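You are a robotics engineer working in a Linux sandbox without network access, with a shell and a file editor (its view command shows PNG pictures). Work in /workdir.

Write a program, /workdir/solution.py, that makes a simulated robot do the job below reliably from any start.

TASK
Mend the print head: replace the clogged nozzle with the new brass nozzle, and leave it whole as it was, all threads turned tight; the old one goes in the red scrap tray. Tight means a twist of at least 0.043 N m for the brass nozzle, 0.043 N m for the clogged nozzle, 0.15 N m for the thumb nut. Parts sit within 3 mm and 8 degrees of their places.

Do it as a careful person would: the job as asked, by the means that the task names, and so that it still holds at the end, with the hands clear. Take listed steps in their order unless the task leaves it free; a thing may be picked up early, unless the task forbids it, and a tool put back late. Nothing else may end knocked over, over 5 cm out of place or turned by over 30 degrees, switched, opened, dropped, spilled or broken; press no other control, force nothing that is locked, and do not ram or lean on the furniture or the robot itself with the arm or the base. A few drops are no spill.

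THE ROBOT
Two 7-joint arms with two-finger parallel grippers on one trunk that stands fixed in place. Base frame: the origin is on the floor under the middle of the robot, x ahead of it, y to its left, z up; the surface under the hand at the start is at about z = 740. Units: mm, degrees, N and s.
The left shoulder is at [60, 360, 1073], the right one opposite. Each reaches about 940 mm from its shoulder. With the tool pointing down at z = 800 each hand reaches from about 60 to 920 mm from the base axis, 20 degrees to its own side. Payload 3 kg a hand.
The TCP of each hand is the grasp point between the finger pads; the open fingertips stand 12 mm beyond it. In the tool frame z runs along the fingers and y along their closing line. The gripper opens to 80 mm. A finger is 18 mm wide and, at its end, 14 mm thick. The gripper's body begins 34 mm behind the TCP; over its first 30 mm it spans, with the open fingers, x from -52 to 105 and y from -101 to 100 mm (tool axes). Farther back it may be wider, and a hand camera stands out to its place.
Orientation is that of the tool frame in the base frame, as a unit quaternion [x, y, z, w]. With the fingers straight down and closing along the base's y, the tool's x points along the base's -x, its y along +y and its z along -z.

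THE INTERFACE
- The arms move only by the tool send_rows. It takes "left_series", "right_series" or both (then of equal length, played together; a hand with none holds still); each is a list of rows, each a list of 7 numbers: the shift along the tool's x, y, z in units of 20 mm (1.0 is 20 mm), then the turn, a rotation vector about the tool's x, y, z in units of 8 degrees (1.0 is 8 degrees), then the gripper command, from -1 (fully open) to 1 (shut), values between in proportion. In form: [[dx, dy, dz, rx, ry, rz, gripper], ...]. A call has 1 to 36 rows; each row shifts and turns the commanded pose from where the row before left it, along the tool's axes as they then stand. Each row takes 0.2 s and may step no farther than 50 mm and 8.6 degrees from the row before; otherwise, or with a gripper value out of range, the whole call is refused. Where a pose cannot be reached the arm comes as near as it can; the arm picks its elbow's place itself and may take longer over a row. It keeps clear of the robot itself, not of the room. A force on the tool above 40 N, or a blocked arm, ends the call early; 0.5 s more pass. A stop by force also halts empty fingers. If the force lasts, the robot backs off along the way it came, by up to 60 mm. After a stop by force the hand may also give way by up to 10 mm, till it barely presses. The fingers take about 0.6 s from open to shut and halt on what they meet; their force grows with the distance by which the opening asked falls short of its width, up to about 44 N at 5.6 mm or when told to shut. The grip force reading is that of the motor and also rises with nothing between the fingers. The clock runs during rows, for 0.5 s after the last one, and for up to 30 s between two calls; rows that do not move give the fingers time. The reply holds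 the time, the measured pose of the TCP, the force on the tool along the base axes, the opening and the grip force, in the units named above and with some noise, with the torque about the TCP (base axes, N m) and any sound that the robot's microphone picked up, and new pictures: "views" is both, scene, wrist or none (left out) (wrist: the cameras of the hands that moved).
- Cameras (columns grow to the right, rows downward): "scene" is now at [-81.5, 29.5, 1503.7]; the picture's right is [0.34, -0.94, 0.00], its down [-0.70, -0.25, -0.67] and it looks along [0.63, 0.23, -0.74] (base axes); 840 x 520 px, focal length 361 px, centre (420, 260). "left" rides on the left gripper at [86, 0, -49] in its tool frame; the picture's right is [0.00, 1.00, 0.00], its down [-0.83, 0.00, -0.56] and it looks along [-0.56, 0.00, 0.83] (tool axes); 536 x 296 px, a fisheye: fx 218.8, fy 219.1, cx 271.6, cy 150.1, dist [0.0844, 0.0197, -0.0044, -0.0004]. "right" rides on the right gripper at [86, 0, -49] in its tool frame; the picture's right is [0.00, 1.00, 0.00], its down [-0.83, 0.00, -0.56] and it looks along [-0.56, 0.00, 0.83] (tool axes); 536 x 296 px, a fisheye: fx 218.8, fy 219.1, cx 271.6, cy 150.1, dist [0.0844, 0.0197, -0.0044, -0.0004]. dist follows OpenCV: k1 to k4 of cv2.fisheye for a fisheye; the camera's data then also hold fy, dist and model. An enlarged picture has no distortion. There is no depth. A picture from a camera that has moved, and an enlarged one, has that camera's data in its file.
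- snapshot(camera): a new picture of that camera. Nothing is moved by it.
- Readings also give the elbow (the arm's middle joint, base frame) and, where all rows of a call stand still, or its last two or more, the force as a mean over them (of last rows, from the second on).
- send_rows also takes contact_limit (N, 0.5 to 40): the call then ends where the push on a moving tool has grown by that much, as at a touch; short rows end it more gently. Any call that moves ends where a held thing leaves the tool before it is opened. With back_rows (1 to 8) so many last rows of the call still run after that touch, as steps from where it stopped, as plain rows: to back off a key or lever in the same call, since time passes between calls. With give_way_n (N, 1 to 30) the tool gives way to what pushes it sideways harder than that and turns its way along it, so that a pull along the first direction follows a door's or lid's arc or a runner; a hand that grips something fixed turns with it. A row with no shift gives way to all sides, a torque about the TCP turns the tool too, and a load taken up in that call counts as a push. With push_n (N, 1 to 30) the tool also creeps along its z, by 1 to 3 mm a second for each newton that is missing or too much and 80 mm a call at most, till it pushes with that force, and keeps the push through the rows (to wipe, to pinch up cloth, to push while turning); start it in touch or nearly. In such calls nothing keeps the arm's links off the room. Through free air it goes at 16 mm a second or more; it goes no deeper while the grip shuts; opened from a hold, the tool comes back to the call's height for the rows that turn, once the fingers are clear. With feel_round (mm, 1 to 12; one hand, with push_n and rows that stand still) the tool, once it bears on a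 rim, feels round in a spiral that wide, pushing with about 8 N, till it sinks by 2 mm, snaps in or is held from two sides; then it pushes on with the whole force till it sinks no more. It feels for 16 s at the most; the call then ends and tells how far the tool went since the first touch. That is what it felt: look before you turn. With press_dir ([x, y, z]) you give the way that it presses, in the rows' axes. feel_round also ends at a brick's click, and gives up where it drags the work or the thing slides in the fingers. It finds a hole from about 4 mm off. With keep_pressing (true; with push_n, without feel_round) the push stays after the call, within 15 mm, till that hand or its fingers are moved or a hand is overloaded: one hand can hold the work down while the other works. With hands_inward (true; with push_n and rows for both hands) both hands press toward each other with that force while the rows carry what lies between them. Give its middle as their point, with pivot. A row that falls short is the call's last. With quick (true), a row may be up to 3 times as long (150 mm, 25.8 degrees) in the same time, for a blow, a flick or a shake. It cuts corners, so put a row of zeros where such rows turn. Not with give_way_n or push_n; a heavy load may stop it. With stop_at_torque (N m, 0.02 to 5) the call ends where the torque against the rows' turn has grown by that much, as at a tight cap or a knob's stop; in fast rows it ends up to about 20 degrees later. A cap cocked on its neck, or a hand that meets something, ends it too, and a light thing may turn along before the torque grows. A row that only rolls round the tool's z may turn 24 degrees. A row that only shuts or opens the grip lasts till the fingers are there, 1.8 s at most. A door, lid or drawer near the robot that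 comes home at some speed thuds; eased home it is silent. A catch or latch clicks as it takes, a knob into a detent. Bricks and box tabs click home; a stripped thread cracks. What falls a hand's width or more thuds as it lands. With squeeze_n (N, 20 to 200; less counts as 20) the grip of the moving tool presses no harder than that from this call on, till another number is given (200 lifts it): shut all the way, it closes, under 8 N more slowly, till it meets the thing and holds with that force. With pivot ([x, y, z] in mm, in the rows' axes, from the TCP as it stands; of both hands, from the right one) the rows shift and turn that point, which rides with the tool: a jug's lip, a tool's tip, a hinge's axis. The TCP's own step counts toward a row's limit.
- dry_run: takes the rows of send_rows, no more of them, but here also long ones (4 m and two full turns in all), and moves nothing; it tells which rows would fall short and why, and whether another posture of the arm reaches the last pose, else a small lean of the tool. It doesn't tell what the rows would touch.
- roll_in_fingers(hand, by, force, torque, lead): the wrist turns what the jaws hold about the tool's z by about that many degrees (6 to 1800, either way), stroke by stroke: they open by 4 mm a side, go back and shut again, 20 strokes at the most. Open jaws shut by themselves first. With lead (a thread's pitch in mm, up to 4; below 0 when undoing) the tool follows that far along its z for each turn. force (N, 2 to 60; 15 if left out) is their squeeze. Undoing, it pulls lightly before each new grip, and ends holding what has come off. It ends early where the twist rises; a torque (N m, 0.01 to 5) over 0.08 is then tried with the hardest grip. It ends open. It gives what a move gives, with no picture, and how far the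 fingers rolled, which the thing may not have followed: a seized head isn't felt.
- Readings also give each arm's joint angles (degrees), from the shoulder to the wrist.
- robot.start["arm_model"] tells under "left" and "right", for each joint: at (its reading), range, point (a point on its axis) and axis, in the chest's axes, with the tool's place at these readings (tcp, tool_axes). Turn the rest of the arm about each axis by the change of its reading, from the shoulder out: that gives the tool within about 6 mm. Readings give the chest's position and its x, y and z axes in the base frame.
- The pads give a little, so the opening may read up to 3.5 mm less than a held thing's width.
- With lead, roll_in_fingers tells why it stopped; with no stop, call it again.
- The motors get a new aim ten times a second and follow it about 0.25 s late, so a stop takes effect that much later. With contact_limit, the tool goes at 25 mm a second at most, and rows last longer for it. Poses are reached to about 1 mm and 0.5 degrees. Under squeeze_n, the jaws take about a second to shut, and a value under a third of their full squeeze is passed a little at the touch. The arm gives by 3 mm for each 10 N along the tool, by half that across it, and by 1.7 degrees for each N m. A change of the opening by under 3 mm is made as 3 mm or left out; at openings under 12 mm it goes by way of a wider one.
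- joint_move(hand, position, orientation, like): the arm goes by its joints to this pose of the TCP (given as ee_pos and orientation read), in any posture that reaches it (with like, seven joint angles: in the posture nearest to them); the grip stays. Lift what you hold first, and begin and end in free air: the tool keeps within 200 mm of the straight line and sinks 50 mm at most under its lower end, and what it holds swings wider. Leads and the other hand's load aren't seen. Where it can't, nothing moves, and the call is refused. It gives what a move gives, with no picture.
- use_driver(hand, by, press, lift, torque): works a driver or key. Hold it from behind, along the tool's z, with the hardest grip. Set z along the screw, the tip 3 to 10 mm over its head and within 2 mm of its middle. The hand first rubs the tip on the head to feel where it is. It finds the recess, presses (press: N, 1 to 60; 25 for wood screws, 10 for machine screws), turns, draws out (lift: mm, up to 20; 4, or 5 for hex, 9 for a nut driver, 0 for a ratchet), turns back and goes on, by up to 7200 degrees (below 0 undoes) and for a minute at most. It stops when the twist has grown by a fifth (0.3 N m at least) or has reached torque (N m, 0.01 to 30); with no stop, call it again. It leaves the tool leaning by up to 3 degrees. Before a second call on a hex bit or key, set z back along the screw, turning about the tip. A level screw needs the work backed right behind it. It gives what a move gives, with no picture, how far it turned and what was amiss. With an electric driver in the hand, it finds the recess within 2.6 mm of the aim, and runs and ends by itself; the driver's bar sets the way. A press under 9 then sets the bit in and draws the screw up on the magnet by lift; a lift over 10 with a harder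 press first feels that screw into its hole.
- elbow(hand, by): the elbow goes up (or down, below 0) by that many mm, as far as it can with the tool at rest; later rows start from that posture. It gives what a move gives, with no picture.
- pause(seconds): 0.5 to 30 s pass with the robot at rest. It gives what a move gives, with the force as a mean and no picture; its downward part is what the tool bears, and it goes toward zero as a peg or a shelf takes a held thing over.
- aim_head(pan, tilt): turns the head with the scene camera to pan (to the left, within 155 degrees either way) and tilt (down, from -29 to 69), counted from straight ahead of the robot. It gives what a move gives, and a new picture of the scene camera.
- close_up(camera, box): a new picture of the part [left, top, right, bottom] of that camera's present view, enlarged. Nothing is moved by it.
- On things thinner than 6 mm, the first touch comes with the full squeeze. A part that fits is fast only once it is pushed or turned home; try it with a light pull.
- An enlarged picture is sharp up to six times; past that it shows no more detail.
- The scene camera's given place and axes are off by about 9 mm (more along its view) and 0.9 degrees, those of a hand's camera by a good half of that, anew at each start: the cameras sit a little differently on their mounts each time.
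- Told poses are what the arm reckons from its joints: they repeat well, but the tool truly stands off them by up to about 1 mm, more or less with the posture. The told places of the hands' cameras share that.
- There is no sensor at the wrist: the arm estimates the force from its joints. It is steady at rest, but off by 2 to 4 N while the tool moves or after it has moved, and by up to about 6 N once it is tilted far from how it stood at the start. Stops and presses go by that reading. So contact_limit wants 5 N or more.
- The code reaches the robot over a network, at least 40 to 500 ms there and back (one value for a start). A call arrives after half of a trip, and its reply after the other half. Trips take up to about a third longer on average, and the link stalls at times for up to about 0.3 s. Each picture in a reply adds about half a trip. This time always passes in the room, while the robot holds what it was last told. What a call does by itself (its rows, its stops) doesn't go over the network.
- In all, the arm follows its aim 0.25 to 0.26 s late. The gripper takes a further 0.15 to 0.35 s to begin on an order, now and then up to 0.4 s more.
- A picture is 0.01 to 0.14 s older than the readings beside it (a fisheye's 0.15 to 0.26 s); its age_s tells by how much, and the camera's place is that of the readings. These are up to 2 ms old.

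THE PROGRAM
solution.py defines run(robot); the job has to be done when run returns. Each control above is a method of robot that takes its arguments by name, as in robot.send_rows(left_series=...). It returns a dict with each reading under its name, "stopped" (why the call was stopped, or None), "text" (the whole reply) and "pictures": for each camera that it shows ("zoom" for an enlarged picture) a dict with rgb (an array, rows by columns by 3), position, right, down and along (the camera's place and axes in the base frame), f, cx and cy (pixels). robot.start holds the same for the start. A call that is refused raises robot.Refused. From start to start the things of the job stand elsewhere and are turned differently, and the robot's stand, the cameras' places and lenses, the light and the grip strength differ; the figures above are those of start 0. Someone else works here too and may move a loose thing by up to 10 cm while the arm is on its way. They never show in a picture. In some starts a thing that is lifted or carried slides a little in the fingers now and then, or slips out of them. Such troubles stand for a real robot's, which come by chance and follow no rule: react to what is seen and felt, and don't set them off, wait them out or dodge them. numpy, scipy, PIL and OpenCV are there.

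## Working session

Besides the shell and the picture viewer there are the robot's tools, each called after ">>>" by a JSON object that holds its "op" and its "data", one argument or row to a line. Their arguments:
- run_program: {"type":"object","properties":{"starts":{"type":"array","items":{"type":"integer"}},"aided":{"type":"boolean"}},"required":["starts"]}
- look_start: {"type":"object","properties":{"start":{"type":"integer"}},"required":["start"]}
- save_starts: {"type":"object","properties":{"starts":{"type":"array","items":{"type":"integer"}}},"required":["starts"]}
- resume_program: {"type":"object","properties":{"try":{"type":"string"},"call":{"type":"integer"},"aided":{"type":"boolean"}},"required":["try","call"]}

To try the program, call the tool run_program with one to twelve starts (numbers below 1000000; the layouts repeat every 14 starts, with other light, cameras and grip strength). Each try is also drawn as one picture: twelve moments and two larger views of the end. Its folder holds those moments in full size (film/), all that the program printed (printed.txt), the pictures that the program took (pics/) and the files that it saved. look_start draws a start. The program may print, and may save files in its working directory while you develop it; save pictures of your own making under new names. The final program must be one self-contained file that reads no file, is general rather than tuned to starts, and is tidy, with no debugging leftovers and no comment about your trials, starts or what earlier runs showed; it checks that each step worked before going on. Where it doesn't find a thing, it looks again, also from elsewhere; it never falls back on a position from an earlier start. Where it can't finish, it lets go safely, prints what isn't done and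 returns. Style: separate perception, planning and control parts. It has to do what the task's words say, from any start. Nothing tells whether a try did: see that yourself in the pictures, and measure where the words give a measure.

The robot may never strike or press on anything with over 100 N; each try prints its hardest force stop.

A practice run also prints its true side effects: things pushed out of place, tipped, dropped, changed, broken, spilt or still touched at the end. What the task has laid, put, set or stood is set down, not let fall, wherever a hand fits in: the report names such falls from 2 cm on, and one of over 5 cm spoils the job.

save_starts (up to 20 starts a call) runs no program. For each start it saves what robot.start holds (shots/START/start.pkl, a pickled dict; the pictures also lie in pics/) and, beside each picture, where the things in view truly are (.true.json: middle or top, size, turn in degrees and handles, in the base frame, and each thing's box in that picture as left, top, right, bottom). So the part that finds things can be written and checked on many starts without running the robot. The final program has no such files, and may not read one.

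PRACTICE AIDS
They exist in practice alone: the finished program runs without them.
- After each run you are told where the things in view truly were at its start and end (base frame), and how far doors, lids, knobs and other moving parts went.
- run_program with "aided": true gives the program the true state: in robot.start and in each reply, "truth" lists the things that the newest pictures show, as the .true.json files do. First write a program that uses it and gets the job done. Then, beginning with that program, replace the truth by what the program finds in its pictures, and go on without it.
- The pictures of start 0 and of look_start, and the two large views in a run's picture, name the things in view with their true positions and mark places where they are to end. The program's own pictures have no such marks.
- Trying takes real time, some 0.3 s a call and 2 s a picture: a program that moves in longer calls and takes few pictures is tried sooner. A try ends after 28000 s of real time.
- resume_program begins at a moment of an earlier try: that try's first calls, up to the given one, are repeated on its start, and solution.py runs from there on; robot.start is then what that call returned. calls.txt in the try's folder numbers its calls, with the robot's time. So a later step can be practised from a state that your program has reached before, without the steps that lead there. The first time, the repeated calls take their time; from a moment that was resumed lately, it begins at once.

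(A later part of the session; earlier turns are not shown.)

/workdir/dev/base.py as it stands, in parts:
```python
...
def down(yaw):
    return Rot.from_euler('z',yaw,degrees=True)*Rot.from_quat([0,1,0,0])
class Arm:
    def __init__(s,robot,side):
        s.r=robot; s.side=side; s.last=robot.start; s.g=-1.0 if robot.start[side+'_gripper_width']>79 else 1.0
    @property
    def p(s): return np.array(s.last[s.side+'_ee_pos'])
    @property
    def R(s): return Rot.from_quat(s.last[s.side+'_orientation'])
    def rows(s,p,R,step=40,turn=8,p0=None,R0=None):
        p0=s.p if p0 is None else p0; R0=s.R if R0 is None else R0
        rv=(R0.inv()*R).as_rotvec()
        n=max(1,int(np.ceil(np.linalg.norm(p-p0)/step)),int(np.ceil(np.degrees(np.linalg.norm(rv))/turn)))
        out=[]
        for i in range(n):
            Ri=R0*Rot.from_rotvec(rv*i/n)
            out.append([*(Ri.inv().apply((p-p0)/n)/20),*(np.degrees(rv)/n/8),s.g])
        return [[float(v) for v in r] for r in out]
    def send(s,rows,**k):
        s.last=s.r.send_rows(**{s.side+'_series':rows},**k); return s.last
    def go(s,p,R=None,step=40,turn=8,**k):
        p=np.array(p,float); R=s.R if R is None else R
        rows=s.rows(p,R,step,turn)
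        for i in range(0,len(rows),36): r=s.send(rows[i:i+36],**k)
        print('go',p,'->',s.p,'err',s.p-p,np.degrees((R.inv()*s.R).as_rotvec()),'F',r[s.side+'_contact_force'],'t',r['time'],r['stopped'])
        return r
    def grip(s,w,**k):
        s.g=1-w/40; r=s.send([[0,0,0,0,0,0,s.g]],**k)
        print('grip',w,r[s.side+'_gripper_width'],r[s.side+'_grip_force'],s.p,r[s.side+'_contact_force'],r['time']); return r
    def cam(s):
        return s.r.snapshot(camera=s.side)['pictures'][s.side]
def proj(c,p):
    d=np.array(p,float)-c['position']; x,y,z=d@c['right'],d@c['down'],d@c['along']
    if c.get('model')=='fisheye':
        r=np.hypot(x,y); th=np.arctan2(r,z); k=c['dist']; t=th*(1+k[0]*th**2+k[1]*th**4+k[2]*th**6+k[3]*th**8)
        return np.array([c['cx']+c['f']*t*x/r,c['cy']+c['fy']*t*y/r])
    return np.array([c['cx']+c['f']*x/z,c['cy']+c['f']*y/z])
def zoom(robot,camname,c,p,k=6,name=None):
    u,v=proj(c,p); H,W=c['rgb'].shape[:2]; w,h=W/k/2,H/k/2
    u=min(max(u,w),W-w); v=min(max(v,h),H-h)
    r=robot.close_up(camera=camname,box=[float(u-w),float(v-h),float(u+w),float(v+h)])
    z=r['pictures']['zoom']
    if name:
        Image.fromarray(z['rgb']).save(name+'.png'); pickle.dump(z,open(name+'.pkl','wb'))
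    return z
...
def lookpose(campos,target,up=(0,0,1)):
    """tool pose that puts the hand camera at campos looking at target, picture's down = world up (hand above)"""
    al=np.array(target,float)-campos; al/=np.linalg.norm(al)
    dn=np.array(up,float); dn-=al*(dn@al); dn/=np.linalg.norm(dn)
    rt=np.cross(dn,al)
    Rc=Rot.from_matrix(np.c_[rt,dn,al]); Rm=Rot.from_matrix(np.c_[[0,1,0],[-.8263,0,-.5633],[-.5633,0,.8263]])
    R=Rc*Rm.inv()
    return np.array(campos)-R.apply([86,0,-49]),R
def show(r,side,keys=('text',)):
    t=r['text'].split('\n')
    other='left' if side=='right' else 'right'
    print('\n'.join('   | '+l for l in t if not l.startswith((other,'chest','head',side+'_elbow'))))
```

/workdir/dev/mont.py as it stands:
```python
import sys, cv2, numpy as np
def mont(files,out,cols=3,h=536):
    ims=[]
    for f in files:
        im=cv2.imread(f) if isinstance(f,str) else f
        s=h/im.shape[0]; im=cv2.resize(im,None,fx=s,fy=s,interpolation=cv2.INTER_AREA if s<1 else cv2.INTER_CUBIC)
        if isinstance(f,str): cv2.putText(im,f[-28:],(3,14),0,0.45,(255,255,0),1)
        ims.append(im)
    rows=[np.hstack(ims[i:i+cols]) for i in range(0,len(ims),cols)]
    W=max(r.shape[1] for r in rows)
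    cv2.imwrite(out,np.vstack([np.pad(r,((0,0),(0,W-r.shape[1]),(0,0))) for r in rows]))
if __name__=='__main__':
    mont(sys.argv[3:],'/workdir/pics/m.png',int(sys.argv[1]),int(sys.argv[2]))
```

View /workdir/pics/m.png

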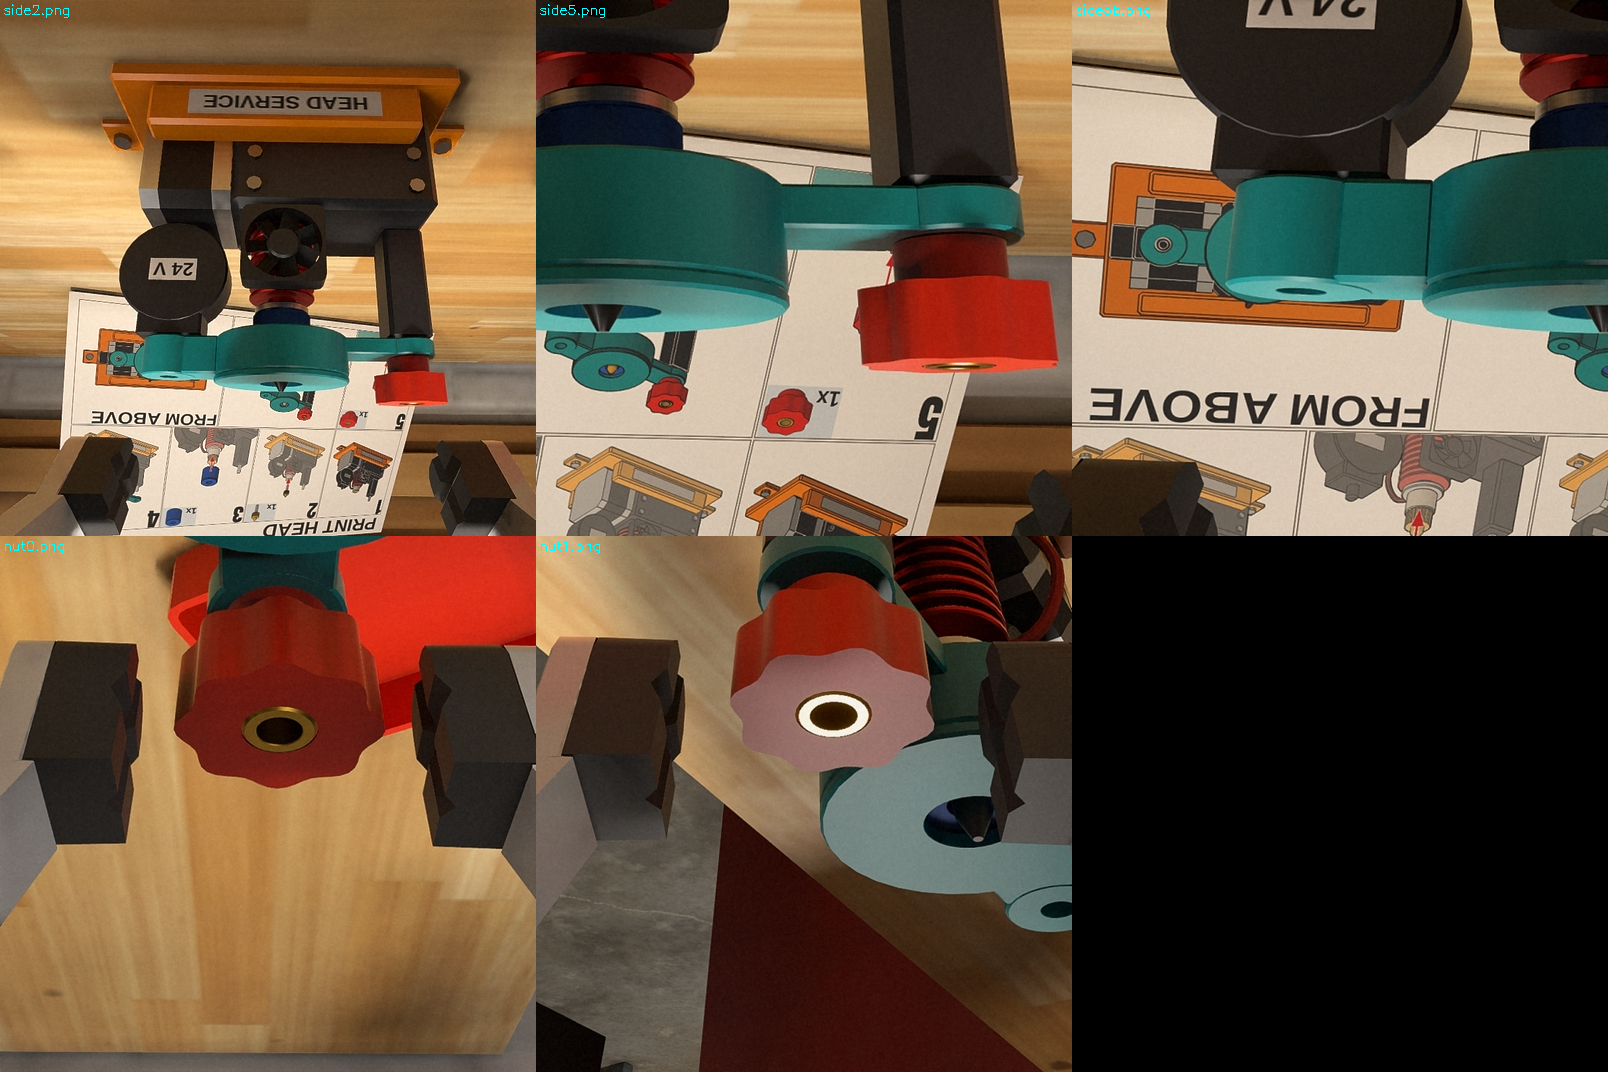

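```bash
cd /workdir; python3 - <<'EOF'
s=open('dev/base.py').read()
i=s.index('class Arm:'); j=s.index('def proj')
s=s[:i]+'''class Arm:
    def __init__(s,robot,side):
        s.r=robot; s.side=side; s.last=robot.pause(seconds=0.5); w=s.last[side+'_gripper_width']
        s.g=1.0 if s.last[side+'_grip_force']>3 else float(np.clip(1-w/40,-1,1)); s.sync()
    def sync(s): s.cp=s.p; s.cR=s.R
    @property
    def p(s): return np.array(s.last[s.side+'_ee_pos'])
    @property
    def R(s): return Rot.from_quat(s.last[s.side+'_orientation'])
    @property
    def yaw(s):
        x=s.R.apply([-1,0,0]); return np.degrees(np.arctan2(x[1],x[0]))
    def rows(s,p,R,step=40,turn=8):
        p0=s.cp; R0=s.cR
        rv=(R0.inv()*R).as_rotvec()
        n=max(1,int(np.ceil(np.linalg.norm(p-p0)/step)),int(np.ceil(np.degrees(np.linalg.norm(rv))/turn)))
        out=[]
        for i in range(n):
            Ri=R0*Rot.from_rotvec(rv*i/n)
            out.append([*(Ri.inv().apply((p-p0)/n)/20),*(np.degrees(rv)/n/8),s.g])
        return [[float(v) for v in r] for r in out]
    def send(s,rows,**k):
        s.last=s.r.send_rows(**{s.side+'_series':rows},**k); return s.last
    def go(s,p,R=None,step=40,turn=8,**k):
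        p=np.array(p,float); R=s.cR if R is None else R
        rows=s.rows(p,R,step,turn)
        for i in range(0,len(rows),36):
            r=s.send(rows[i:i+36],**k)
            if r['stopped']: break
        s.cp,s.cR=p,R
        print('go',p,'->',s.p,'err',s.p-p,np.degrees((R.inv()*s.R).as_rotvec()),'F',r[s.side+'_contact_force'],'w',r[s.side+'_gripper_width'],'j7',r[s.side+'_joint angles'][6],'t',r['time'],r['stopped'])
        if r['stopped'] or 'push_n' in k: s.sync(); show(r,s.side)
        return r
    def spin(s,yaw,frm=None):
        d=yaw-(s.yaw if frm is None else frm); n=int(np.ceil(abs(d)/23))
        if n: s.send([[0,0,0,0,0,float(-d/n/8),s.g]]*n); s.cR=s.cR*Rot.from_euler('z',-d,degrees=True)
    def home7(s,j=0):
        d=j-s.last[s.side+'_joint angles'][6]; s.spin(-d,0)
    def roll(s,**k):
        r=s.r.roll_in_fingers(hand=s.side,**k); s.last=r; print('roll',k); show(r,s.side); s.sync()
        s.g=1.0 if r[s.side+'_grip_force']>3 else float(np.clip(1-r[s.side+'_gripper_width']/40,-1,1))
        return r
    def grip(s,w,**k):
        s.g=1-w/40; r=s.send([[0,0,0,0,0,0,s.g]],**k)
        print('grip',w,r[s.side+'_gripper_width'],r[s.side+'_grip_force'],s.p,r[s.side+'_contact_force'],r['time']); return r
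    def cam(s):
        return s.r.snapshot(camera=s.side)['pictures'][s.side]
    def shot(s,name,p=None,k=4):
        if not hasattr(s,'c0'): s.c0=s.cam()
        c=dict(s.c0); M=s.R.as_matrix()
        c.update(position=s.p+M@[86,0,-49],right=M@[0,1,0],down=M@[-.8263,0,-.5633],along=M@[-.5633,0,.8263])
        return zoom(s.r,s.side,c,s.p+M@[0,0,10] if p is None else p,k,name)
    def tr(s,*names):
        t=s.r.snapshot(camera=s.side)['truth']
        for x in t:
            if 'centre' in x and (not names or any(n in x['name'] for n in names)): print('   T',x['name'],x['centre'],'yaw',x['yaw'],'tilt',x['tilt'],x['foot_top_z'])
'''+s[j:]
s=s.replace("side+'_elbow')","side+'_elbow',side+'_joint',side+'_mean',side+' joints')").replace("print('\\n'.join('   | '+l for l in t if","print('   | '+' | '.join(l.replace(side+'_','') for l in t if")
open('dev/base.py','w').write(s)
EOF
cat > dev/e3.py <<'EOF'
def run(robot):
    a=Arm(robot,'right')
    for i in range(4):
        r=a.roll(by=-1800,force=20,lead=-0.8); a.tr('nut')
        if r['right_grip_force']>3: break
    a.shot('nut_off')
    a.go(a.p+[0,0,25],step=5); a.shot('nut_up'); a.tr('nut')
    a.home7(30)
    a.go([560,-20,900],down(0))
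    a.go([560,-20,775])
    a.go([560,-20,750],step=2,contact_limit=5); a.tr('nut')
    a.grip(40); a.shot('nut_down')
    a.go([560,-20,930]); a.tr('nut')
    a.go([680,0,900]); a.shot('stud',[680,20,850],3)
    a.grip(70)
    a.go([680,0,900],down(90))
    a.go([680,0,853],step=5,contact_limit=8)
    a.grip(0,squeeze_n=20); a.shot('duct_grip',k=2)
    for i in range(5): a.go(a.cp+[0,0,4],step=2)
    a.go([680,0,900],step=10); a.shot('duct_up',k=2); a.tr()
EOF
cat dev/base.py dev/e3.py > solution.py
```

```text
(no output)
```

>>> {"op": "resume_program", "data": {
  "try": "004_start6",
  "call": 43,
  "aided": true
}}

```text
start 6: the program ran to its end; ended at 259 s after 34 calls; force stops 0; side effects: ph duct is still touched; picture: runs/005_start6/film.png
truly, at the start (base frame, mm): fan duct middle [680.0, 3.0, 846.0], turned -90.0 degrees; brass nozzle middle [614.0, -118.0, 746.0], turned -22.0 degrees; silicone sock middle [680.0, 0.0, 840.0], turned -90.0 degrees; thumb nut middle [680.0, 48.0, 852.0], turned -90.0 degrees; red scrap tray top [638.0, 150.0, 744.0], turned 29.0 degrees; red scrap tray middle [638.0, 150.0, 751.0], turned 29.0 degrees
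truly, at the end (base frame, mm): fan duct middle [680.0, 3.0, 894.0], turned -90.0 degrees; brass nozzle middle [614.0, -118.0, 746.0], turned -22.0 degrees; silicone sock middle [680.0, 0.0, 840.0], turned -90.0 degrees; thumb nut middle [560.0, -21.0, 748.0], turned 167.0 degrees; red scrap tray top [638.0, 150.0, 744.0], turned 29.0 degrees; red scrap tray middle [638.0, 150.0, 751.0], turned 29.0 degrees; leaflet middle [1028.0, -26.0, 873.0], turned -108.0 degrees
 the commanded pose now lies on the row's line, as far along as the tool got
   | time: 239.0 | ee_pos: [560.7, -20.8, 762.7] | orientation: [-0.002, 1.0, -0.001, 0.001] | contact_force: [1.5, -1.0, 0.6] | wrist_torque: [0.07, 0.15, -0.09] | gripper_width: 24.4 | grip_force: 43.3 | stopped in row 9 (right hand): the force on the tool changed by as much as was asked; the commanded pose now lies on the row's line, as far along as the tool got
   T thumb nut [560.0, -21.0, 749.0] yaw 167.0 tilt 1 [740.0, 757.0]
grip 40 40.3 0.1 [560.7 -20.8 762.6] [1.5, -1.0, 0.7] 240.1
go [560. -20. 930.] -> [559.6 -19.6 929.7] err [-0.4  0.4 -0.3] [0. 0. 0.] F [1.2, -0.8, 0.1] w 40.3 j7 34.6 t 241.9 None
   T thumb nut [560.0, -21.0, 748.0] yaw 167.0 tilt 0 [740.0, 757.0]
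go [680.   0. 900.] -> [679.9  -0.8 900.2] err [-0.1 -0.8  0.2] [-0.    0.23 -0.11] F [-0.8, -1.0, 0.3] w 40.3 j7 30.2 t 243.4 None
grip 70 70.2 0.0 [679.6  -0.4 899.7] [1.6, -2.0, 0.7] 244.9
go [680.   0. 900.] -> [679.8  -0.  899.4] err [-0.2 -0.  -0.6] [ 0.    0.16 -0.32] F [0.8, 0.2, 0.6] w 70.2 j7 -52.7 t 247.8 None
go [680.   0. 853.] -> [680.3   0.5 852.7] err [ 0.3  0.5 -0.3] [ 0.    0.16 -0.  ] F [1.1, -0.5, 1.6] w 70.2 j7 -51.9 t 250.4 None
grip 0 49.3 16.9 [680.3   0.5 852.8] [1.2, -0.5, 1.6] 252.4
go [680.   0. 857.] -> [680.4   0.3 856. ] err [ 0.4  0.3 -1. ] [ 0.    0.16 -0.  ] F [1.1, -0.6, 0.1] w 49.3 j7 -51.9 t 253.7 None
go [680.   0. 861.] -> [680.1   0.3 860.3] err [ 0.1  0.3 -0.7] [ 0.    0.16 -0.  ] F [0.4, -0.2, -1.3] w 49.3 j7 -52.0 t 254.6 None
go [680.   0. 865.] -> [680.2   0.3 864.5] err [ 0.2  0.3 -0.5] [ 0.    0.16 -0.  ] F [0.2, -0.8, -2.5] w 49.3 j7 -52.0 t 255.6 None
go [680.   0. 869.] -> [680.2   0.2 868.4] err [ 0.2  0.2 -0.6] [ 0.    0.16 -0.  ] F [1.0, -1.1, -1.7] w 49.3 j7 -52.1 t 256.6 None
go [680.   0. 873.] -> [680.2   0.2 872.6] err [ 0.2  0.2 -0.4] [ 0.    0.16 -0.  ] F [0.4, -0.9, -1.3] w 49.3 j7 -52.1 t 257.6 None
go [680.   0. 900.] -> [680.1  -0.1 899.8] err [ 0.1 -0.1 -0.2] [ 0.    0.16 -0.  ] F [1.9, -0.2, -1.2] w 49.3 j7 -52.5 t 258.7 None
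   T fan duct [680.0, 3.0, 894.0] yaw -90.0 tilt 0 [885.0, 902.0]
   T brass nozzle [614.0, -118.0, 746.0] yaw -22.0 tilt 90 [740.0, 753.0]
   T silicone sock [680.0, 0.0, 840.0] yaw -90.0 tilt 0 [828.0, 852.0]
   T thumb nut [560.0, -21.0, 748.0] yaw 167.0 tilt 0 [740.0, 757.0]
   T red scrap tray [638.0, 150.0, 751.0] yaw 29.0 tilt 0 [740.0, 762.0]
   T leaflet [1028.0, -26.0, 873.0] yaw -108.0 tilt 0 [740.0, 1005.0]
```

```bash
cd /workdir/runs/005_start6; head -16 printed.txt; tail -3 calls.txt; python3 ../../dev/mont.py 3 536 nut_off.png nut_up.png nut_down.png stud.png duct_grip.png duct_up.png
```

```text
roll {'by': -1800, 'force': 20, 'lead': -0.8}
   | time: 168.8 | ee_pos: [680.4, 48.6, 870.2] | orientation: [0.866, 0.499, 0.005, 0.0] | contact_force: [1.7, -0.7, 0.5] | wrist_torque: [0.01, 0.15, -0.1] | gripper_width: 38.6 | grip_force: 0.0 | fingers rolled: -720.0 | strokes: 5
   T thumb nut [680.0, 48.0, 856.0] yaw 46.0 tilt 0 [847.0, 864.0]
roll {'by': -1800, 'force': 20, 'lead': -0.8}
   | time: 228.4 | ee_pos: [679.6, 47.6, 876.6] | orientation: [0.867, 0.498, 0.003, -0.004] | contact_force: [0.6, -1.0, -1.2] | wrist_torque: [0.1, 0.06, -0.03] | gripper_width: 24.6 | grip_force: 16.5 | fingers rolled: -720.0 | strokes: 5 | stopped: it has come off its thread and is still held
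   T thumb nut [680.0, 47.0, 863.0] yaw 47.0 tilt 1 [854.0, 872.0]
go [679.6  47.6 901.6] -> [679.4  47.7 901.7] err [-0.2  0.1  0.1] [0. 0. 0.] F [2.1, -0.8, -1.0] w 24.4 j7 -190.2 t 230.5 None
   T thumb nut [680.0, 48.0, 888.0] yaw 47.0 tilt 1 [879.0, 896.0]
go [560. -20. 900.] -> [560.1 -20.8 899.9] err [ 0.1 -0.8 -0.1] [-0.11  0.11 -0.23] F [1.8, -0.3, 0.7] w 24.4 j7 34.2 t 235.3 None
go [560. -20. 775.] -> [561.1 -20.5 775.1] err [ 1.1 -0.5  0.1] [ 0.   -0.11 -0.23] F [1.5, -0.7, 1.8] w 24.4 j7 34.8 t 236.6 None
go [560. -20. 750.] -> [560.7 -20.8 762.7] err [ 0.7 -0.8 12.7] [ 0.11 -0.11 -0.23] F [1.5, -1.0, 0.6] w 24.4 j7 34.9 t 239.0 stopped in row 9 (right hand): the force on the tool changed by as much as was asked; the commanded pose now lies on the row's line, as far along as the tool got
   | time: 239.0 | ee_pos: [560.7, -20.8, 762.7] | orientation: [-0.002, 1.0, -0.001, 0.001] | contact_force: [1.5, -1.0, 0.6] | wrist_torque: [0.07, 0.15, -0.09] | gripper_width: 24.4 | grip_force: 43.3 | stopped in row 9 (right hand): the force on the tool changed by as much as was asked; the commanded pose now lies on the row's line, as far along as the tool got
   T thumb nut [560.0, -21.0, 749.0] yaw 167.0 tilt 1 [740.0, 757.0]
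grip 40 40.3 0.1 [560.7 -20.8 762.6] [1.5, -1.0, 0.7] 240.1
go [560. -20. 930.] -> [559.6 -19.6 929.7] err [-0.4  0.4 -0.3] [0. 0. 0.] F [1.2, -0.8, 0.1] w 40.3 j7 34.6 t 241.9 None
   T thumb nut [560.0, -21.0, 748.0] yaw 167.0 tilt 0 [740.0, 757.0]
75 258.7 s send_rows
76 258.8 s close_up
77 259.1 s snapshot
```

View /workdir/pics/m.png

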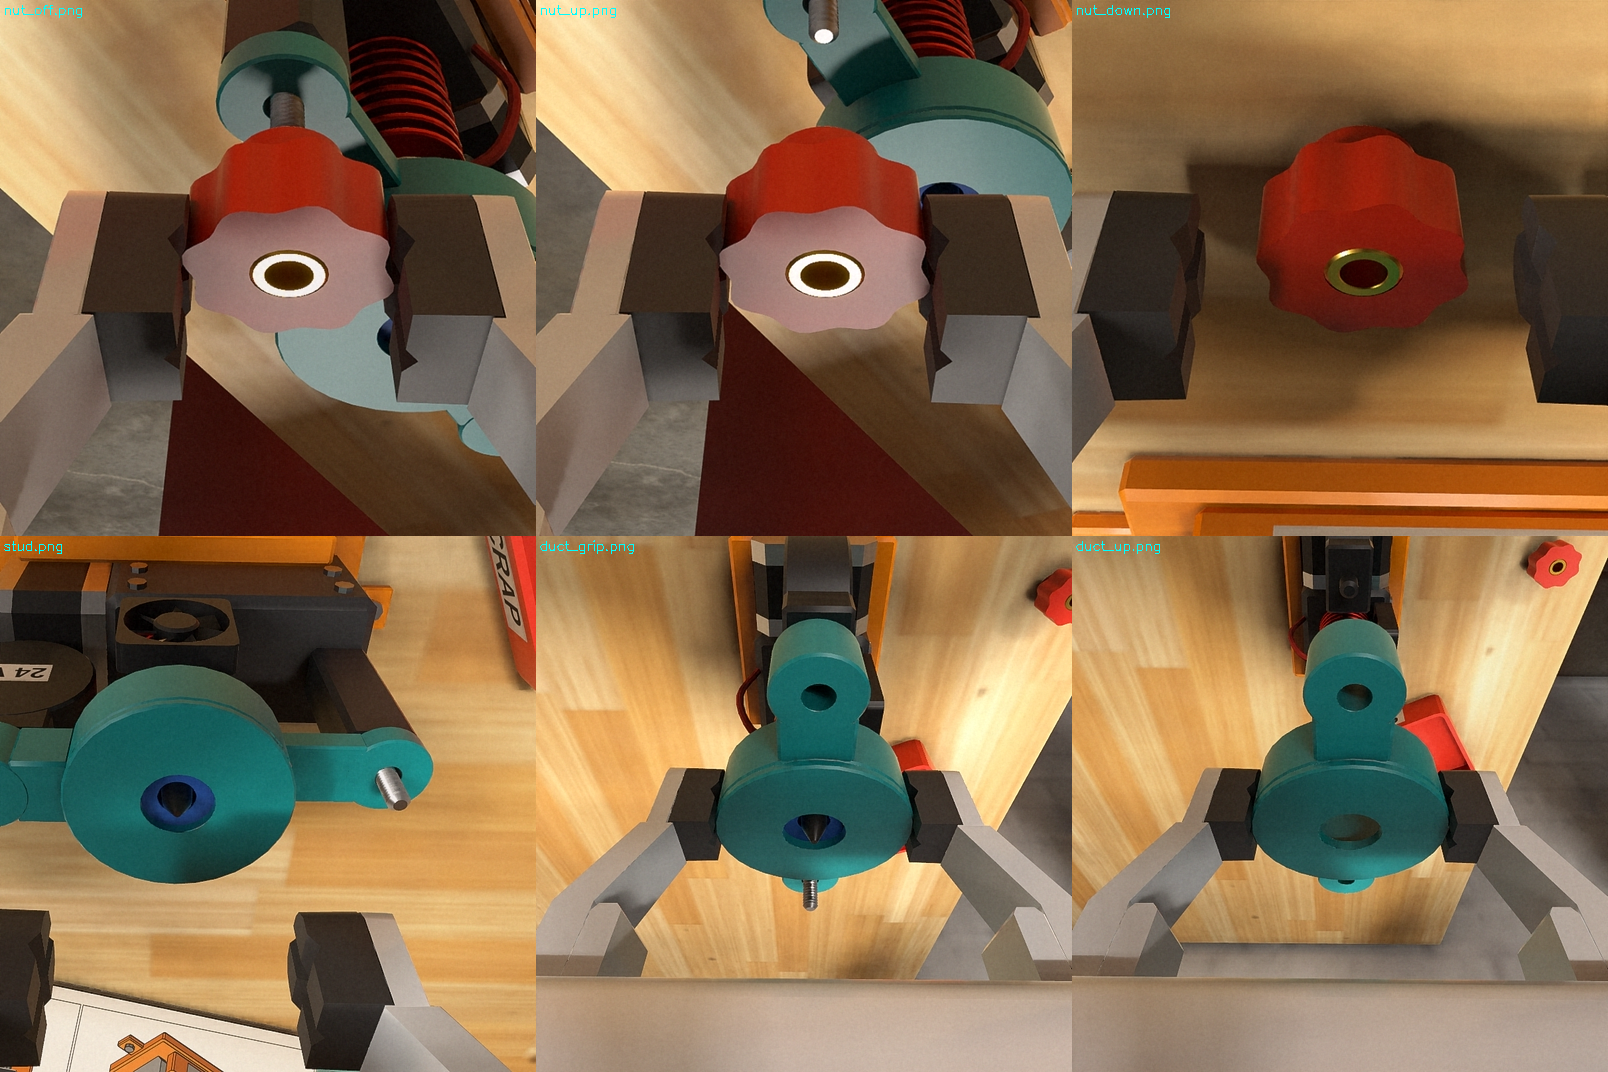

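```bash
cd /workdir; cat > dev/e4.py <<'EOF'
def run(robot):
    a=Arm(robot,'right')
    a.go([540,-130,900])
    a.go([540,-130,775])
    a.go([540,-130,745],step=2,contact_limit=5); a.tr('duct')
    a.grip(70)
    a.go([540,-130,930])
    a.go([680,0,900]); a.shot('sock90',[680,0,840],3)
    a.go([680,0,900],down(0)); a.shot('sock0',[680,0,840],3)
    a.go([600,0,950],down(0))
    p,R=lookpose(np.array([540,0,870.]),[680,0,830])
    a.go(p,R); a.shot('side_sock',[680,0,835],3)
    a.go([640,0,930],down(0)); a.go([680,0,900],down(90))
    a.grip(40)
    a.go([680,0,850],step=5,contact_limit=8)
    a.grip(0,squeeze_n=20); a.shot('sock_grip',k=4)
    for i in range(8): a.go(a.cp+[0,0,3],step=2)
    a.go([680,0,900],step=10); a.shot('sock_up',k=4); a.tr('sock','clog')
    a.go([560,60,900])
    a.go([560,60,775])
    a.go([560,60,750],step=2,contact_limit=5); a.tr('sock')
    a.grip(40)
    a.go([560,60,900]); a.shot('sock_table',[560,60,755],4)
    a.go([600,0,950],down(0))
    a.go(p,R); a.shot('side_noz',[680,0,835],4)
    a.go([640,0,930],down(0)); a.go([680,0,900],down(0)); a.shot('noz0',[680,0,840],4)
    a.grip(24)
    a.go([680,0,852],step=5,contact_limit=8); a.shot('noz1',k=5)
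    for i in range(5):
        r=a.roll(by=-1800,force=20,lead=-0.8); a.tr('clog')
        if r['right_grip_force']>3: break
    a.shot('noz2',k=5)
    a.go(a.p+[0,0,30],step=5); a.shot('noz3',k=4);a.tr('clog')
EOF
cat dev/base.py dev/e4.py > solution.py
```

```text
(no output)
```

>>> {"op": "resume_program", "data": {
  "try": "005_start6",
  "call": 77,
  "aided": true
}}

```text
start 6: the program ran to its end; ended at 335 s after 54 calls; force stops 1, the hardest at 40 N; side effects: none; picture: runs/006_start6/film.png
truly, at the start (base frame, mm): fan duct middle [680.0, 3.0, 846.0], turned -90.0 degrees; brass nozzle middle [614.0, -118.0, 746.0], turned -22.0 degrees; silicone sock middle [680.0, 0.0, 840.0], turned -90.0 degrees; thumb nut middle [680.0, 48.0, 852.0], turned -90.0 degrees; red scrap tray top [638.0, 150.0, 744.0], turned 29.0 degrees; red scrap tray middle [638.0, 150.0, 751.0], turned 29.0 degrees
truly, at the end (base frame, mm): fan duct middle [540.0, -127.0, 748.0], turned -90.0 degrees; brass nozzle middle [614.0, -118.0, 746.0], turned -22.0 degrees; silicone sock middle [559.0, 59.0, 752.0], turned -90.0 degrees; thumb nut middle [560.0, -21.0, 748.0], turned 167.0 degrees; clogged nozzle middle [680.0, 0.0, 839.0], turned -90.0 degrees; red scrap tray top [638.0, 150.0, 744.0], turned 29.0 degrees; red scrap tray middle [638.0, 150.0, 751.0], turned 29.0 degrees; leaflet middle [1028.0, -26.0, 873.0], turned -108.0 degrees
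ee_pos: [558.9, 59.4, 761.4] | orientation: [-0.706, 0.708, -0.001, 0.0] | contact_force: [0.4, -0.7, 2.7] | wrist_torque: [0.13, 0.06, -0.06] | gripper_width: 22.0 | grip_force: 17.4 | stopped in row 9 (right hand): the force on the tool changed by as much as was asked; the commanded pose now lies on the row's line, as far along as the tool got
   T silicone sock [559.0, 59.0, 752.0] yaw -90.0 tilt 0 [740.0, 764.0]
grip 40 40.0 0.0 [558.9  59.4 761.3] [0.3, -0.7, 2.6] 305.9
go [560.  60. 900.] -> [560.5  60.2 899.9] err [ 0.5  0.2 -0.1] [0. 0. 0.] F [0.9, -0.2, -0.4] w 40.0 j7 -39.3 t 307.3 None
go [600.   0. 950.] -> [600.6   1.2 950.7] err [0.6 1.2 0.7] [0.23 0.11 0.  ] F [1.1, -0.2, -0.1] w 40.0 j7 36.9 t 310.6 None
go [637.45  -0.   887.36] -> [638.    0.8 887.3] err [ 0.55  0.8  -0.06] [ 0.14  0.15 -0.29] F [-0.1, 0.4, 0.1] w 40.0 j7 93.1 t 312.3 None
go [640.   0. 930.] -> [640.5   1.  930.5] err [0.5 1.  0.5] [ 0.23  0.34 -0.11] F [-0.3, -1.0, -1.7] w 40.0 j7 36.1 t 314.2 None
go [680.   0. 900.] -> [680.5   0.7 899.7] err [ 0.5  0.7 -0.3] [0.34 0.34 0.  ] F [0.0, -2.6, 1.2] w 40.0 j7 34.5 t 315.1 None
grip 24 24.1 0.1 [680.5   0.9 900. ] [-0.2, -2.3, 1.5] 317.0
go [680.   0. 852.] -> [680.9   0.8 852.4] err [0.9 0.8 0.4] [0.34 0.11 0.  ] F [1.1, -0.8, 1.5] w 24.1 j7 34.8 t 319.6 None
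roll {'by': -1800, 'force': 20, 'lead': -0.8}
   | time: 332.7 | ee_pos: [680.8, 1.4, 853.4] | orientation: [-0.454, 0.891, -0.001, 0.0] | contact_force: [1.4, 0.0, -0.2] | wrist_torque: [0.01, 0.16, -0.15] | gripper_width: 11.9 | grip_force: 44.7 | stops so far: 1, the hardest at 40 N | stopped: the force on the tool passed its limit at 40 N (the readings are from after the stop); the commanded pose is now the measured one | fingers rolled: -43.0 | strokes: 2
   T clogged nozzle [680.0, 0.0, 839.0] yaw -90.0 tilt 0 [820.0, 857.0]
go [680.8   1.4 883.4] -> [680.7   1.4 876.4] err [-0.1  0.  -7. ] [-0.  -0.  -0.1] F [-0.8, -0.3, 0.0] w 0.0 j7 -15.0 t 334.5 stopped in row 5 (right hand): the held thing left the tool; the commanded pose is now the measured one
   | time: 334.5 | ee_pos: [680.7, 1.4, 876.4] | orientation: [-0.455, 0.891, -0.001, 0.0] | contact_force: [-0.8, -0.3, 0.0] | wrist_torque: [0.11, -0.07, 0.01] | gripper_width: 0.0 | grip_force: 0.1 | stops so far: 1, the hardest at 40 N | stopped in row 5 (right hand): the held thing left the tool; the commanded pose is now the measured one
   T clogged nozzle [680.0, 0.0, 839.0] yaw -90.0 tilt 0 [820.0, 857.0]
```

```bash
cd /workdir/runs/006_start6; cut -c1-330 printed.txt; tail -3 calls.txt; python3 ../../dev/mont.py 4 450 sock90.png sock0.png side_sock.png sock_grip.png sock_up.png sock_table.png side_noz.png noz0.png noz1.png noz2.png noz3.png
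```

```text
go [ 540. -130.  900.] -> [ 539.3 -130.2  899. ] err [-0.7 -0.2 -1. ] [-0.08 -0.41  0.  ] F [2.5, 0.2, 0.4] w 49.3 j7 -59.4 t 261.6 None
go [ 540. -130.  775.] -> [ 540.3 -129.6  774.5] err [ 0.3  0.4 -0.5] [-0.08 -0.41  0.  ] F [-0.4, -0.2, 0.6] w 49.3 j7 -52.2 t 263.0 None
go [ 540. -130.  745.] -> [ 540.8 -129.6  755.9] err [ 0.8  0.4 10.9] [-0.08 -0.41  0.  ] F [0.7, -0.8, 1.4] w 49.3 j7 -51.4 t 265.9 stopped in row 12 (right hand): the force on the tool changed by as much as was asked; the commanded pose now lies on the row's line, as far along as the tool got
   | time: 265.9 | ee_pos: [540.8, -129.6, 755.9] | orientation: [0.707, -0.707, -0.001, -0.001] | contact_force: [0.7, -0.8, 1.4] | wrist_torque: [0.06, 0.04, 0.03] | gripper_width: 49.3 | grip_force: 17.7 | stopped in row 12 (right hand): the force on the tool changed by as much as was asked; the commanded pose now lies on the
   T fan duct [540.0, -127.0, 748.0] yaw -90.0 tilt 0 [740.0, 757.0]
grip 70 70.5 0.1 [ 540.8 -129.5  755.9] [0.6, -0.8, 1.3] 267.4
go [ 540. -130.  930.] -> [ 538.8 -129.8  929.3] err [-1.2  0.2 -0.7] [0. 0. 0.] F [1.3, -0.5, -0.1] w 70.5 j7 -60.7 t 269.0 None
go [680.   0. 900.] -> [679.7  -0.3 900. ] err [-0.3 -0.3  0. ] [-0.16  0.16  0.  ] F [-0.1, -0.9, 0.3] w 70.5 j7 -52.0 t 270.6 None
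go [680.   0. 900.] -> [680.   -0.4 899.2] err [ 0.  -0.4 -0.8] [-0.11  0.23  0.34] F [1.1, 0.2, 0.8] w 70.5 j7 31.4 t 274.0 None
go [600.   0. 950.] -> [599.4   0.  948.9] err [-0.6  0.  -1.1] [0.   0.   0.11] F [1.9, -1.3, -0.4] w 70.5 j7 35.0 t 275.5 None
go [637.45  -0.   887.36] -> [636.3   0.8 887.1] err [-1.15  0.8  -0.26] [-0.04  0.15 -0.11] F [0.5, 0.1, 1.3] w 70.5 j7 88.5 t 277.1 None
go [640.   0. 930.] -> [639.    0.4 929.8] err [-1.   0.4 -0.2] [0.11 0.11 0.11] F [1.0, -0.3, -0.7] w 70.5 j7 34.9 t 279.2 None
go [680.   0. 900.] -> [679.3   0.6 899.7] err [-0.7  0.6 -0.3] [-0.   -0.16 -0.16] F [0.1, -0.3, 0.3] w 70.5 j7 -50.7 t 282.2 None
grip 40 39.4 0.2 [679.3   0.3 899.7] [0.3, -0.4, 0.3] 285.3
go [680.   0. 850.] -> [679.4   0.2 849.6] err [-0.6  0.2 -0.4] [-0.   -0.16 -0.  ] F [0.2, -0.5, 2.9] w 39.4 j7 -49.9 t 287.8 None
grip 0 22.0 17.5 [680.   -0.  849.8] [3.6, 0.0, 0.8] 289.8
go [680.   0. 853.] -> [679.7  -0.1 853.1] err [-0.3 -0.1  0.1] [0.24 0.08 0.16] F [3.9, 0.2, -1.4] w 22.0 j7 -49.7 t 291.1 None
go [680.   0. 856.] -> [679.6   0.  855.1] err [-0.4  0.  -0.9] [0.08 0.24 0.16] F [1.6, 0.0, -1.4] w 22.0 j7 -49.7 t 292.1 None
go [680.   0. 859.] -> [679.7  -0.1 858.4] err [-0.3 -0.1 -0.6] [0.08 0.24 0.16] F [0.1, -0.8, -1.0] w 22.0 j7 -49.8 t 293.0 None
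go [680.   0. 862.] -> [679.6   0.8 861.9] err [-0.4  0.8 -0.1] [0.08 0.24 0.16] F [0.5, -1.0, -0.9] w 22.0 j7 -49.8 t 294.0 None
go [680.   0. 865.] -> [679.4   0.1 864. ] err [-0.6  0.1 -1. ] [0.08 0.24 0.16] F [1.2, -0.4, -0.9] w 22.0 j7 -49.8 t 295.0 None
go [680.   0. 868.] -> [679.5   0.4 867.7] err [-0.5  0.4 -0.3] [0.08 0.24 0.16] F [1.3, -1.2, -1.2] w 22.0 j7 -49.9 t 296.0 None
go [680.   0. 871.] -> [679.5   0.6 870.5] err [-0.5  0.6 -0.5] [0.08 0.24 0.16] F [1.5, -0.7, -1.0] w 22.0 j7 -49.9 t 297.0 None
go [680.   0. 874.] -> [679.3   0.4 873.3] err [-0.7  0.4 -0.7] [0.08 0.24 0.16] F [1.1, -0.7, -1.5] w 22.0 j7 -50.0 t 297.9 None
go [680.   0. 900.] -> [679.1   0.5 899.5] err [-0.9  0.5 -0.5] [0.   0.16 0.16] F [1.0, 0.1, 0.4] w 22.0 j7 -50.4 t 299.1 None
   T silicone sock [679.0, 1.0, 890.0] yaw -90.0 tilt 0 [878.0, 901.0]
   T clogged nozzle [680.0, 0.0, 839.0] yaw -90.0 tilt 0 [820.0, 857.0]
go [560.  60. 900.] -> [559.3  59.9 900. ] err [-0.7 -0.1  0. ] [0.24 0.24 0.16] F [1.7, -0.4, -0.7] w 22.0 j7 -39.1 t 300.9 None
go [560.  60. 775.] -> [559.   60.6 775.2] err [-1.   0.6  0.2] [0.24 0.08 0.16] F [1.0, -1.3, 1.0] w 22.0 j7 -35.7 t 302.3 None
go [560.  60. 750.] -> [558.9  59.4 761.4] err [-1.1 -0.6 11.4] [0.08 0.08 0.16] F [0.4, -0.7, 2.7] w 22.0 j7 -35.5 t 304.6 stopped in row 9 (right hand): the force on the tool changed by as much as was asked; the commanded pose now lies on the row's line, as far along as the tool got
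   | time: 304.6 | ee_pos: [558.9, 59.4, 761.4] | orientation: [-0.706, 0.708, -0.001, 0.0] | contact_force: [0.4, -0.7, 2.7] | wrist_torque: [0.13, 0.06, -0.06] | gripper_width: 22.0 | grip_force: 17.4 | stopped in row 9 (right hand): the force on the tool changed by as much as was asked; the commanded pose now lies on the row'
   T silicone sock [559.0, 59.0, 752.0] yaw -90.0 tilt 0 [740.0, 764.0]
grip 40 40.0 0.0 [558.9  59.4 761.3] [0.3, -0.7, 2.6] 305.9
go [560.  60. 900.] -> [560.5  60.2 899.9] err [ 0.5  0.2 -0.1] [0. 0. 0.] F [0.9, -0.2, -0.4] w 40.0 j7 -39.3 t 307.3 None
go [600.   0. 950.] -> [600.6   1.2 950.7] err [0.6 1.2 0.7] [0.23 0.11 0.  ] F [1.1, -0.2, -0.1] w 40.0 j7 36.9 t 310.6 None
go [637.45  -0.   887.36] -> [638.    0.8 887.3] err [ 0.55  0.8  -0.06] [ 0.14  0.15 -0.29] F [-0.1, 0.4, 0.1] w 40.0 j7 93.1 t 312.3 None
go [640.   0. 930.] -> [640.5   1.  930.5] err [0.5 1.  0.5] [ 0.23  0.34 -0.11] F [-0.3, -1.0, -1.7] w 40.0 j7 36.1 t 314.2 None
go [680.   0. 900.] -> [680.5   0.7 899.7] err [ 0.5  0.7 -0.3] [0.34 0.34 0.  ] F [0.0, -2.6, 1.2] w 40.0 j7 34.5 t 315.1 None
grip 24 24.1 0.1 [680.5   0.9 900. ] [-0.2, -2.3, 1.5] 317.0
go [680.   0. 852.] -> [680.9   0.8 852.4] err [0.9 0.8 0.4] [0.34 0.11 0.  ] F [1.1, -0.8, 1.5] w 24.1 j7 34.8 t 319.6 None
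roll {'by': -1800, 'force': 20, 'lead': -0.8}
   | time: 332.7 | ee_pos: [680.8, 1.4, 853.4] | orientation: [-0.454, 0.891, -0.001, 0.0] | contact_force: [1.4, 0.0, -0.2] | wrist_torque: [0.01, 0.16, -0.15] | gripper_width: 11.9 | grip_force: 44.7 | stops so far: 1, the hardest at 40 N | stopped: the force on the tool passed its limit at 40 N (the readings are from after th
   T clogged nozzle [680.0, 0.0, 839.0] yaw -90.0 tilt 0 [820.0, 857.0]
go [680.8   1.4 883.4] -> [680.7   1.4 876.4] err [-0.1  0.  -7. ] [-0.  -0.  -0.1] F [-0.8, -0.3, 0.0] w 0.0 j7 -15.0 t 334.5 stopped in row 5 (right hand): the held thing left the tool; the commanded pose is now the measured one
   | time: 334.5 | ee_pos: [680.7, 1.4, 876.4] | orientation: [-0.455, 0.891, -0.001, 0.0] | contact_force: [-0.8, -0.3, 0.0] | wrist_torque: [0.11, -0.07, 0.01] | gripper_width: 0.0 | grip_force: 0.1 | stops so far: 1, the hardest at 40 N | stopped in row 5 (right hand): the held thing left the tool; the commanded pose is now t
   T clogged nozzle [680.0, 0.0, 839.0] yaw -90.0 tilt 0 [820.0, 857.0]
129 334.5 s send_rows
130 334.6 s close_up
131 334.9 s snapshot
```

View /workdir/pics/m.png

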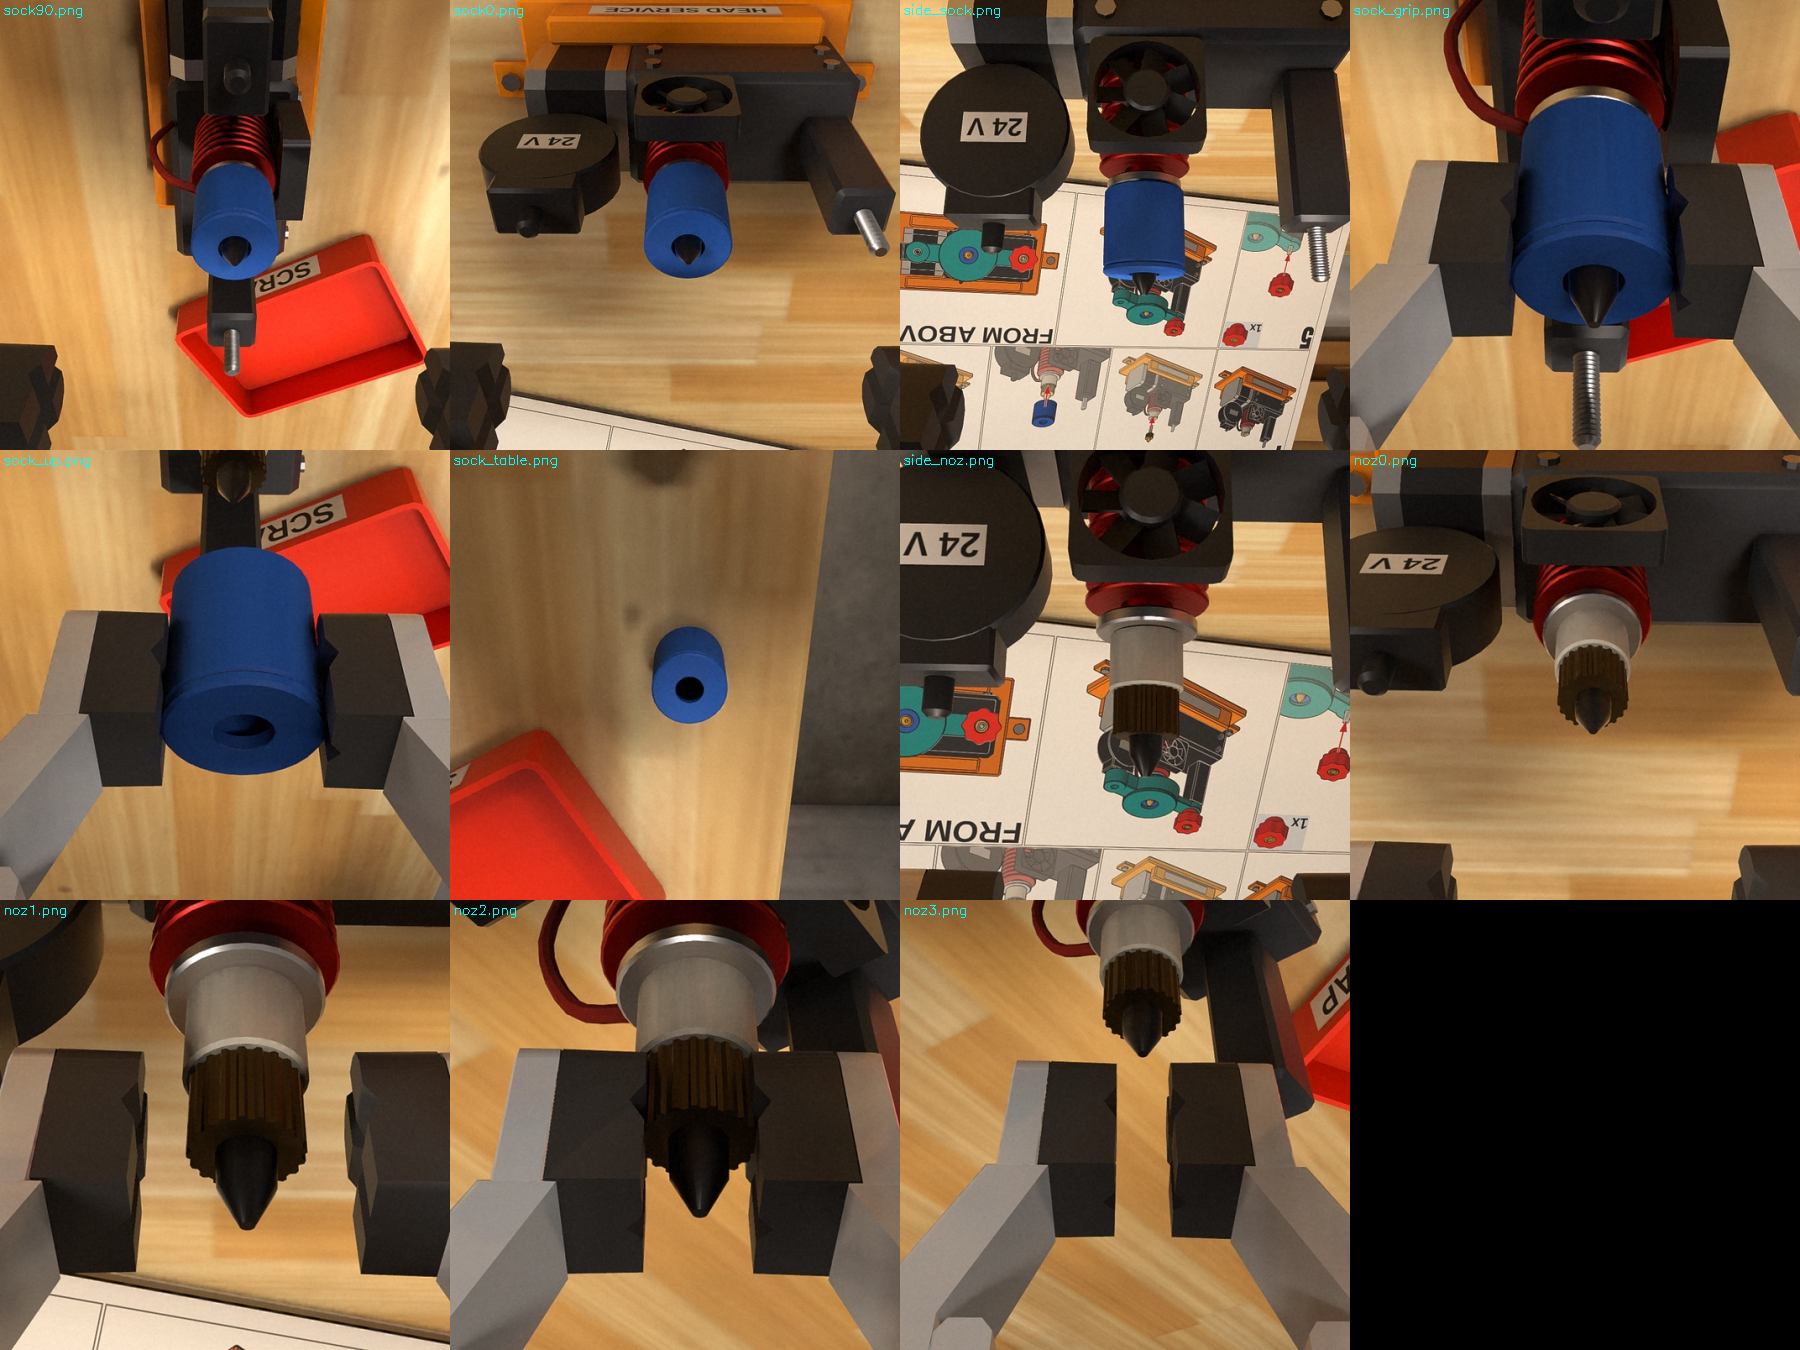

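```bash
cd /workdir; tail -12 runs/006_start6/calls.txt; cat > dev/e5.py <<'EOF'
def run(robot):
    a=Arm(robot,'right')
    a.go([680,0,855],down(0),step=5,contact_limit=8); a.shot('noz1',k=5)
    for i in range(5):
        r=a.roll(by=-1800,force=20,lead=-0.8); a.tr('clog')
        if r['stopped'] or 'stopped' in r['text']: break
    print(repr(r['stopped']))
    a.shot('noz2',k=5)
    a.go(a.p+[0,0,30],step=5); a.shot('noz3',k=4);a.tr('clog')
EOF
cat dev/base.py dev/e5.py > solution.py
```

```text
120 314.2 s send_rows
121 315.1 s send_rows
122 315.2 s close_up
123 317.0 s send_rows
124 319.6 s send_rows
125 319.6 s close_up
126 332.7 s roll_in_fingers
127 332.8 s snapshot
128 332.9 s close_up
129 334.5 s send_rows
130 334.6 s close_up
131 334.9 s snapshot
```

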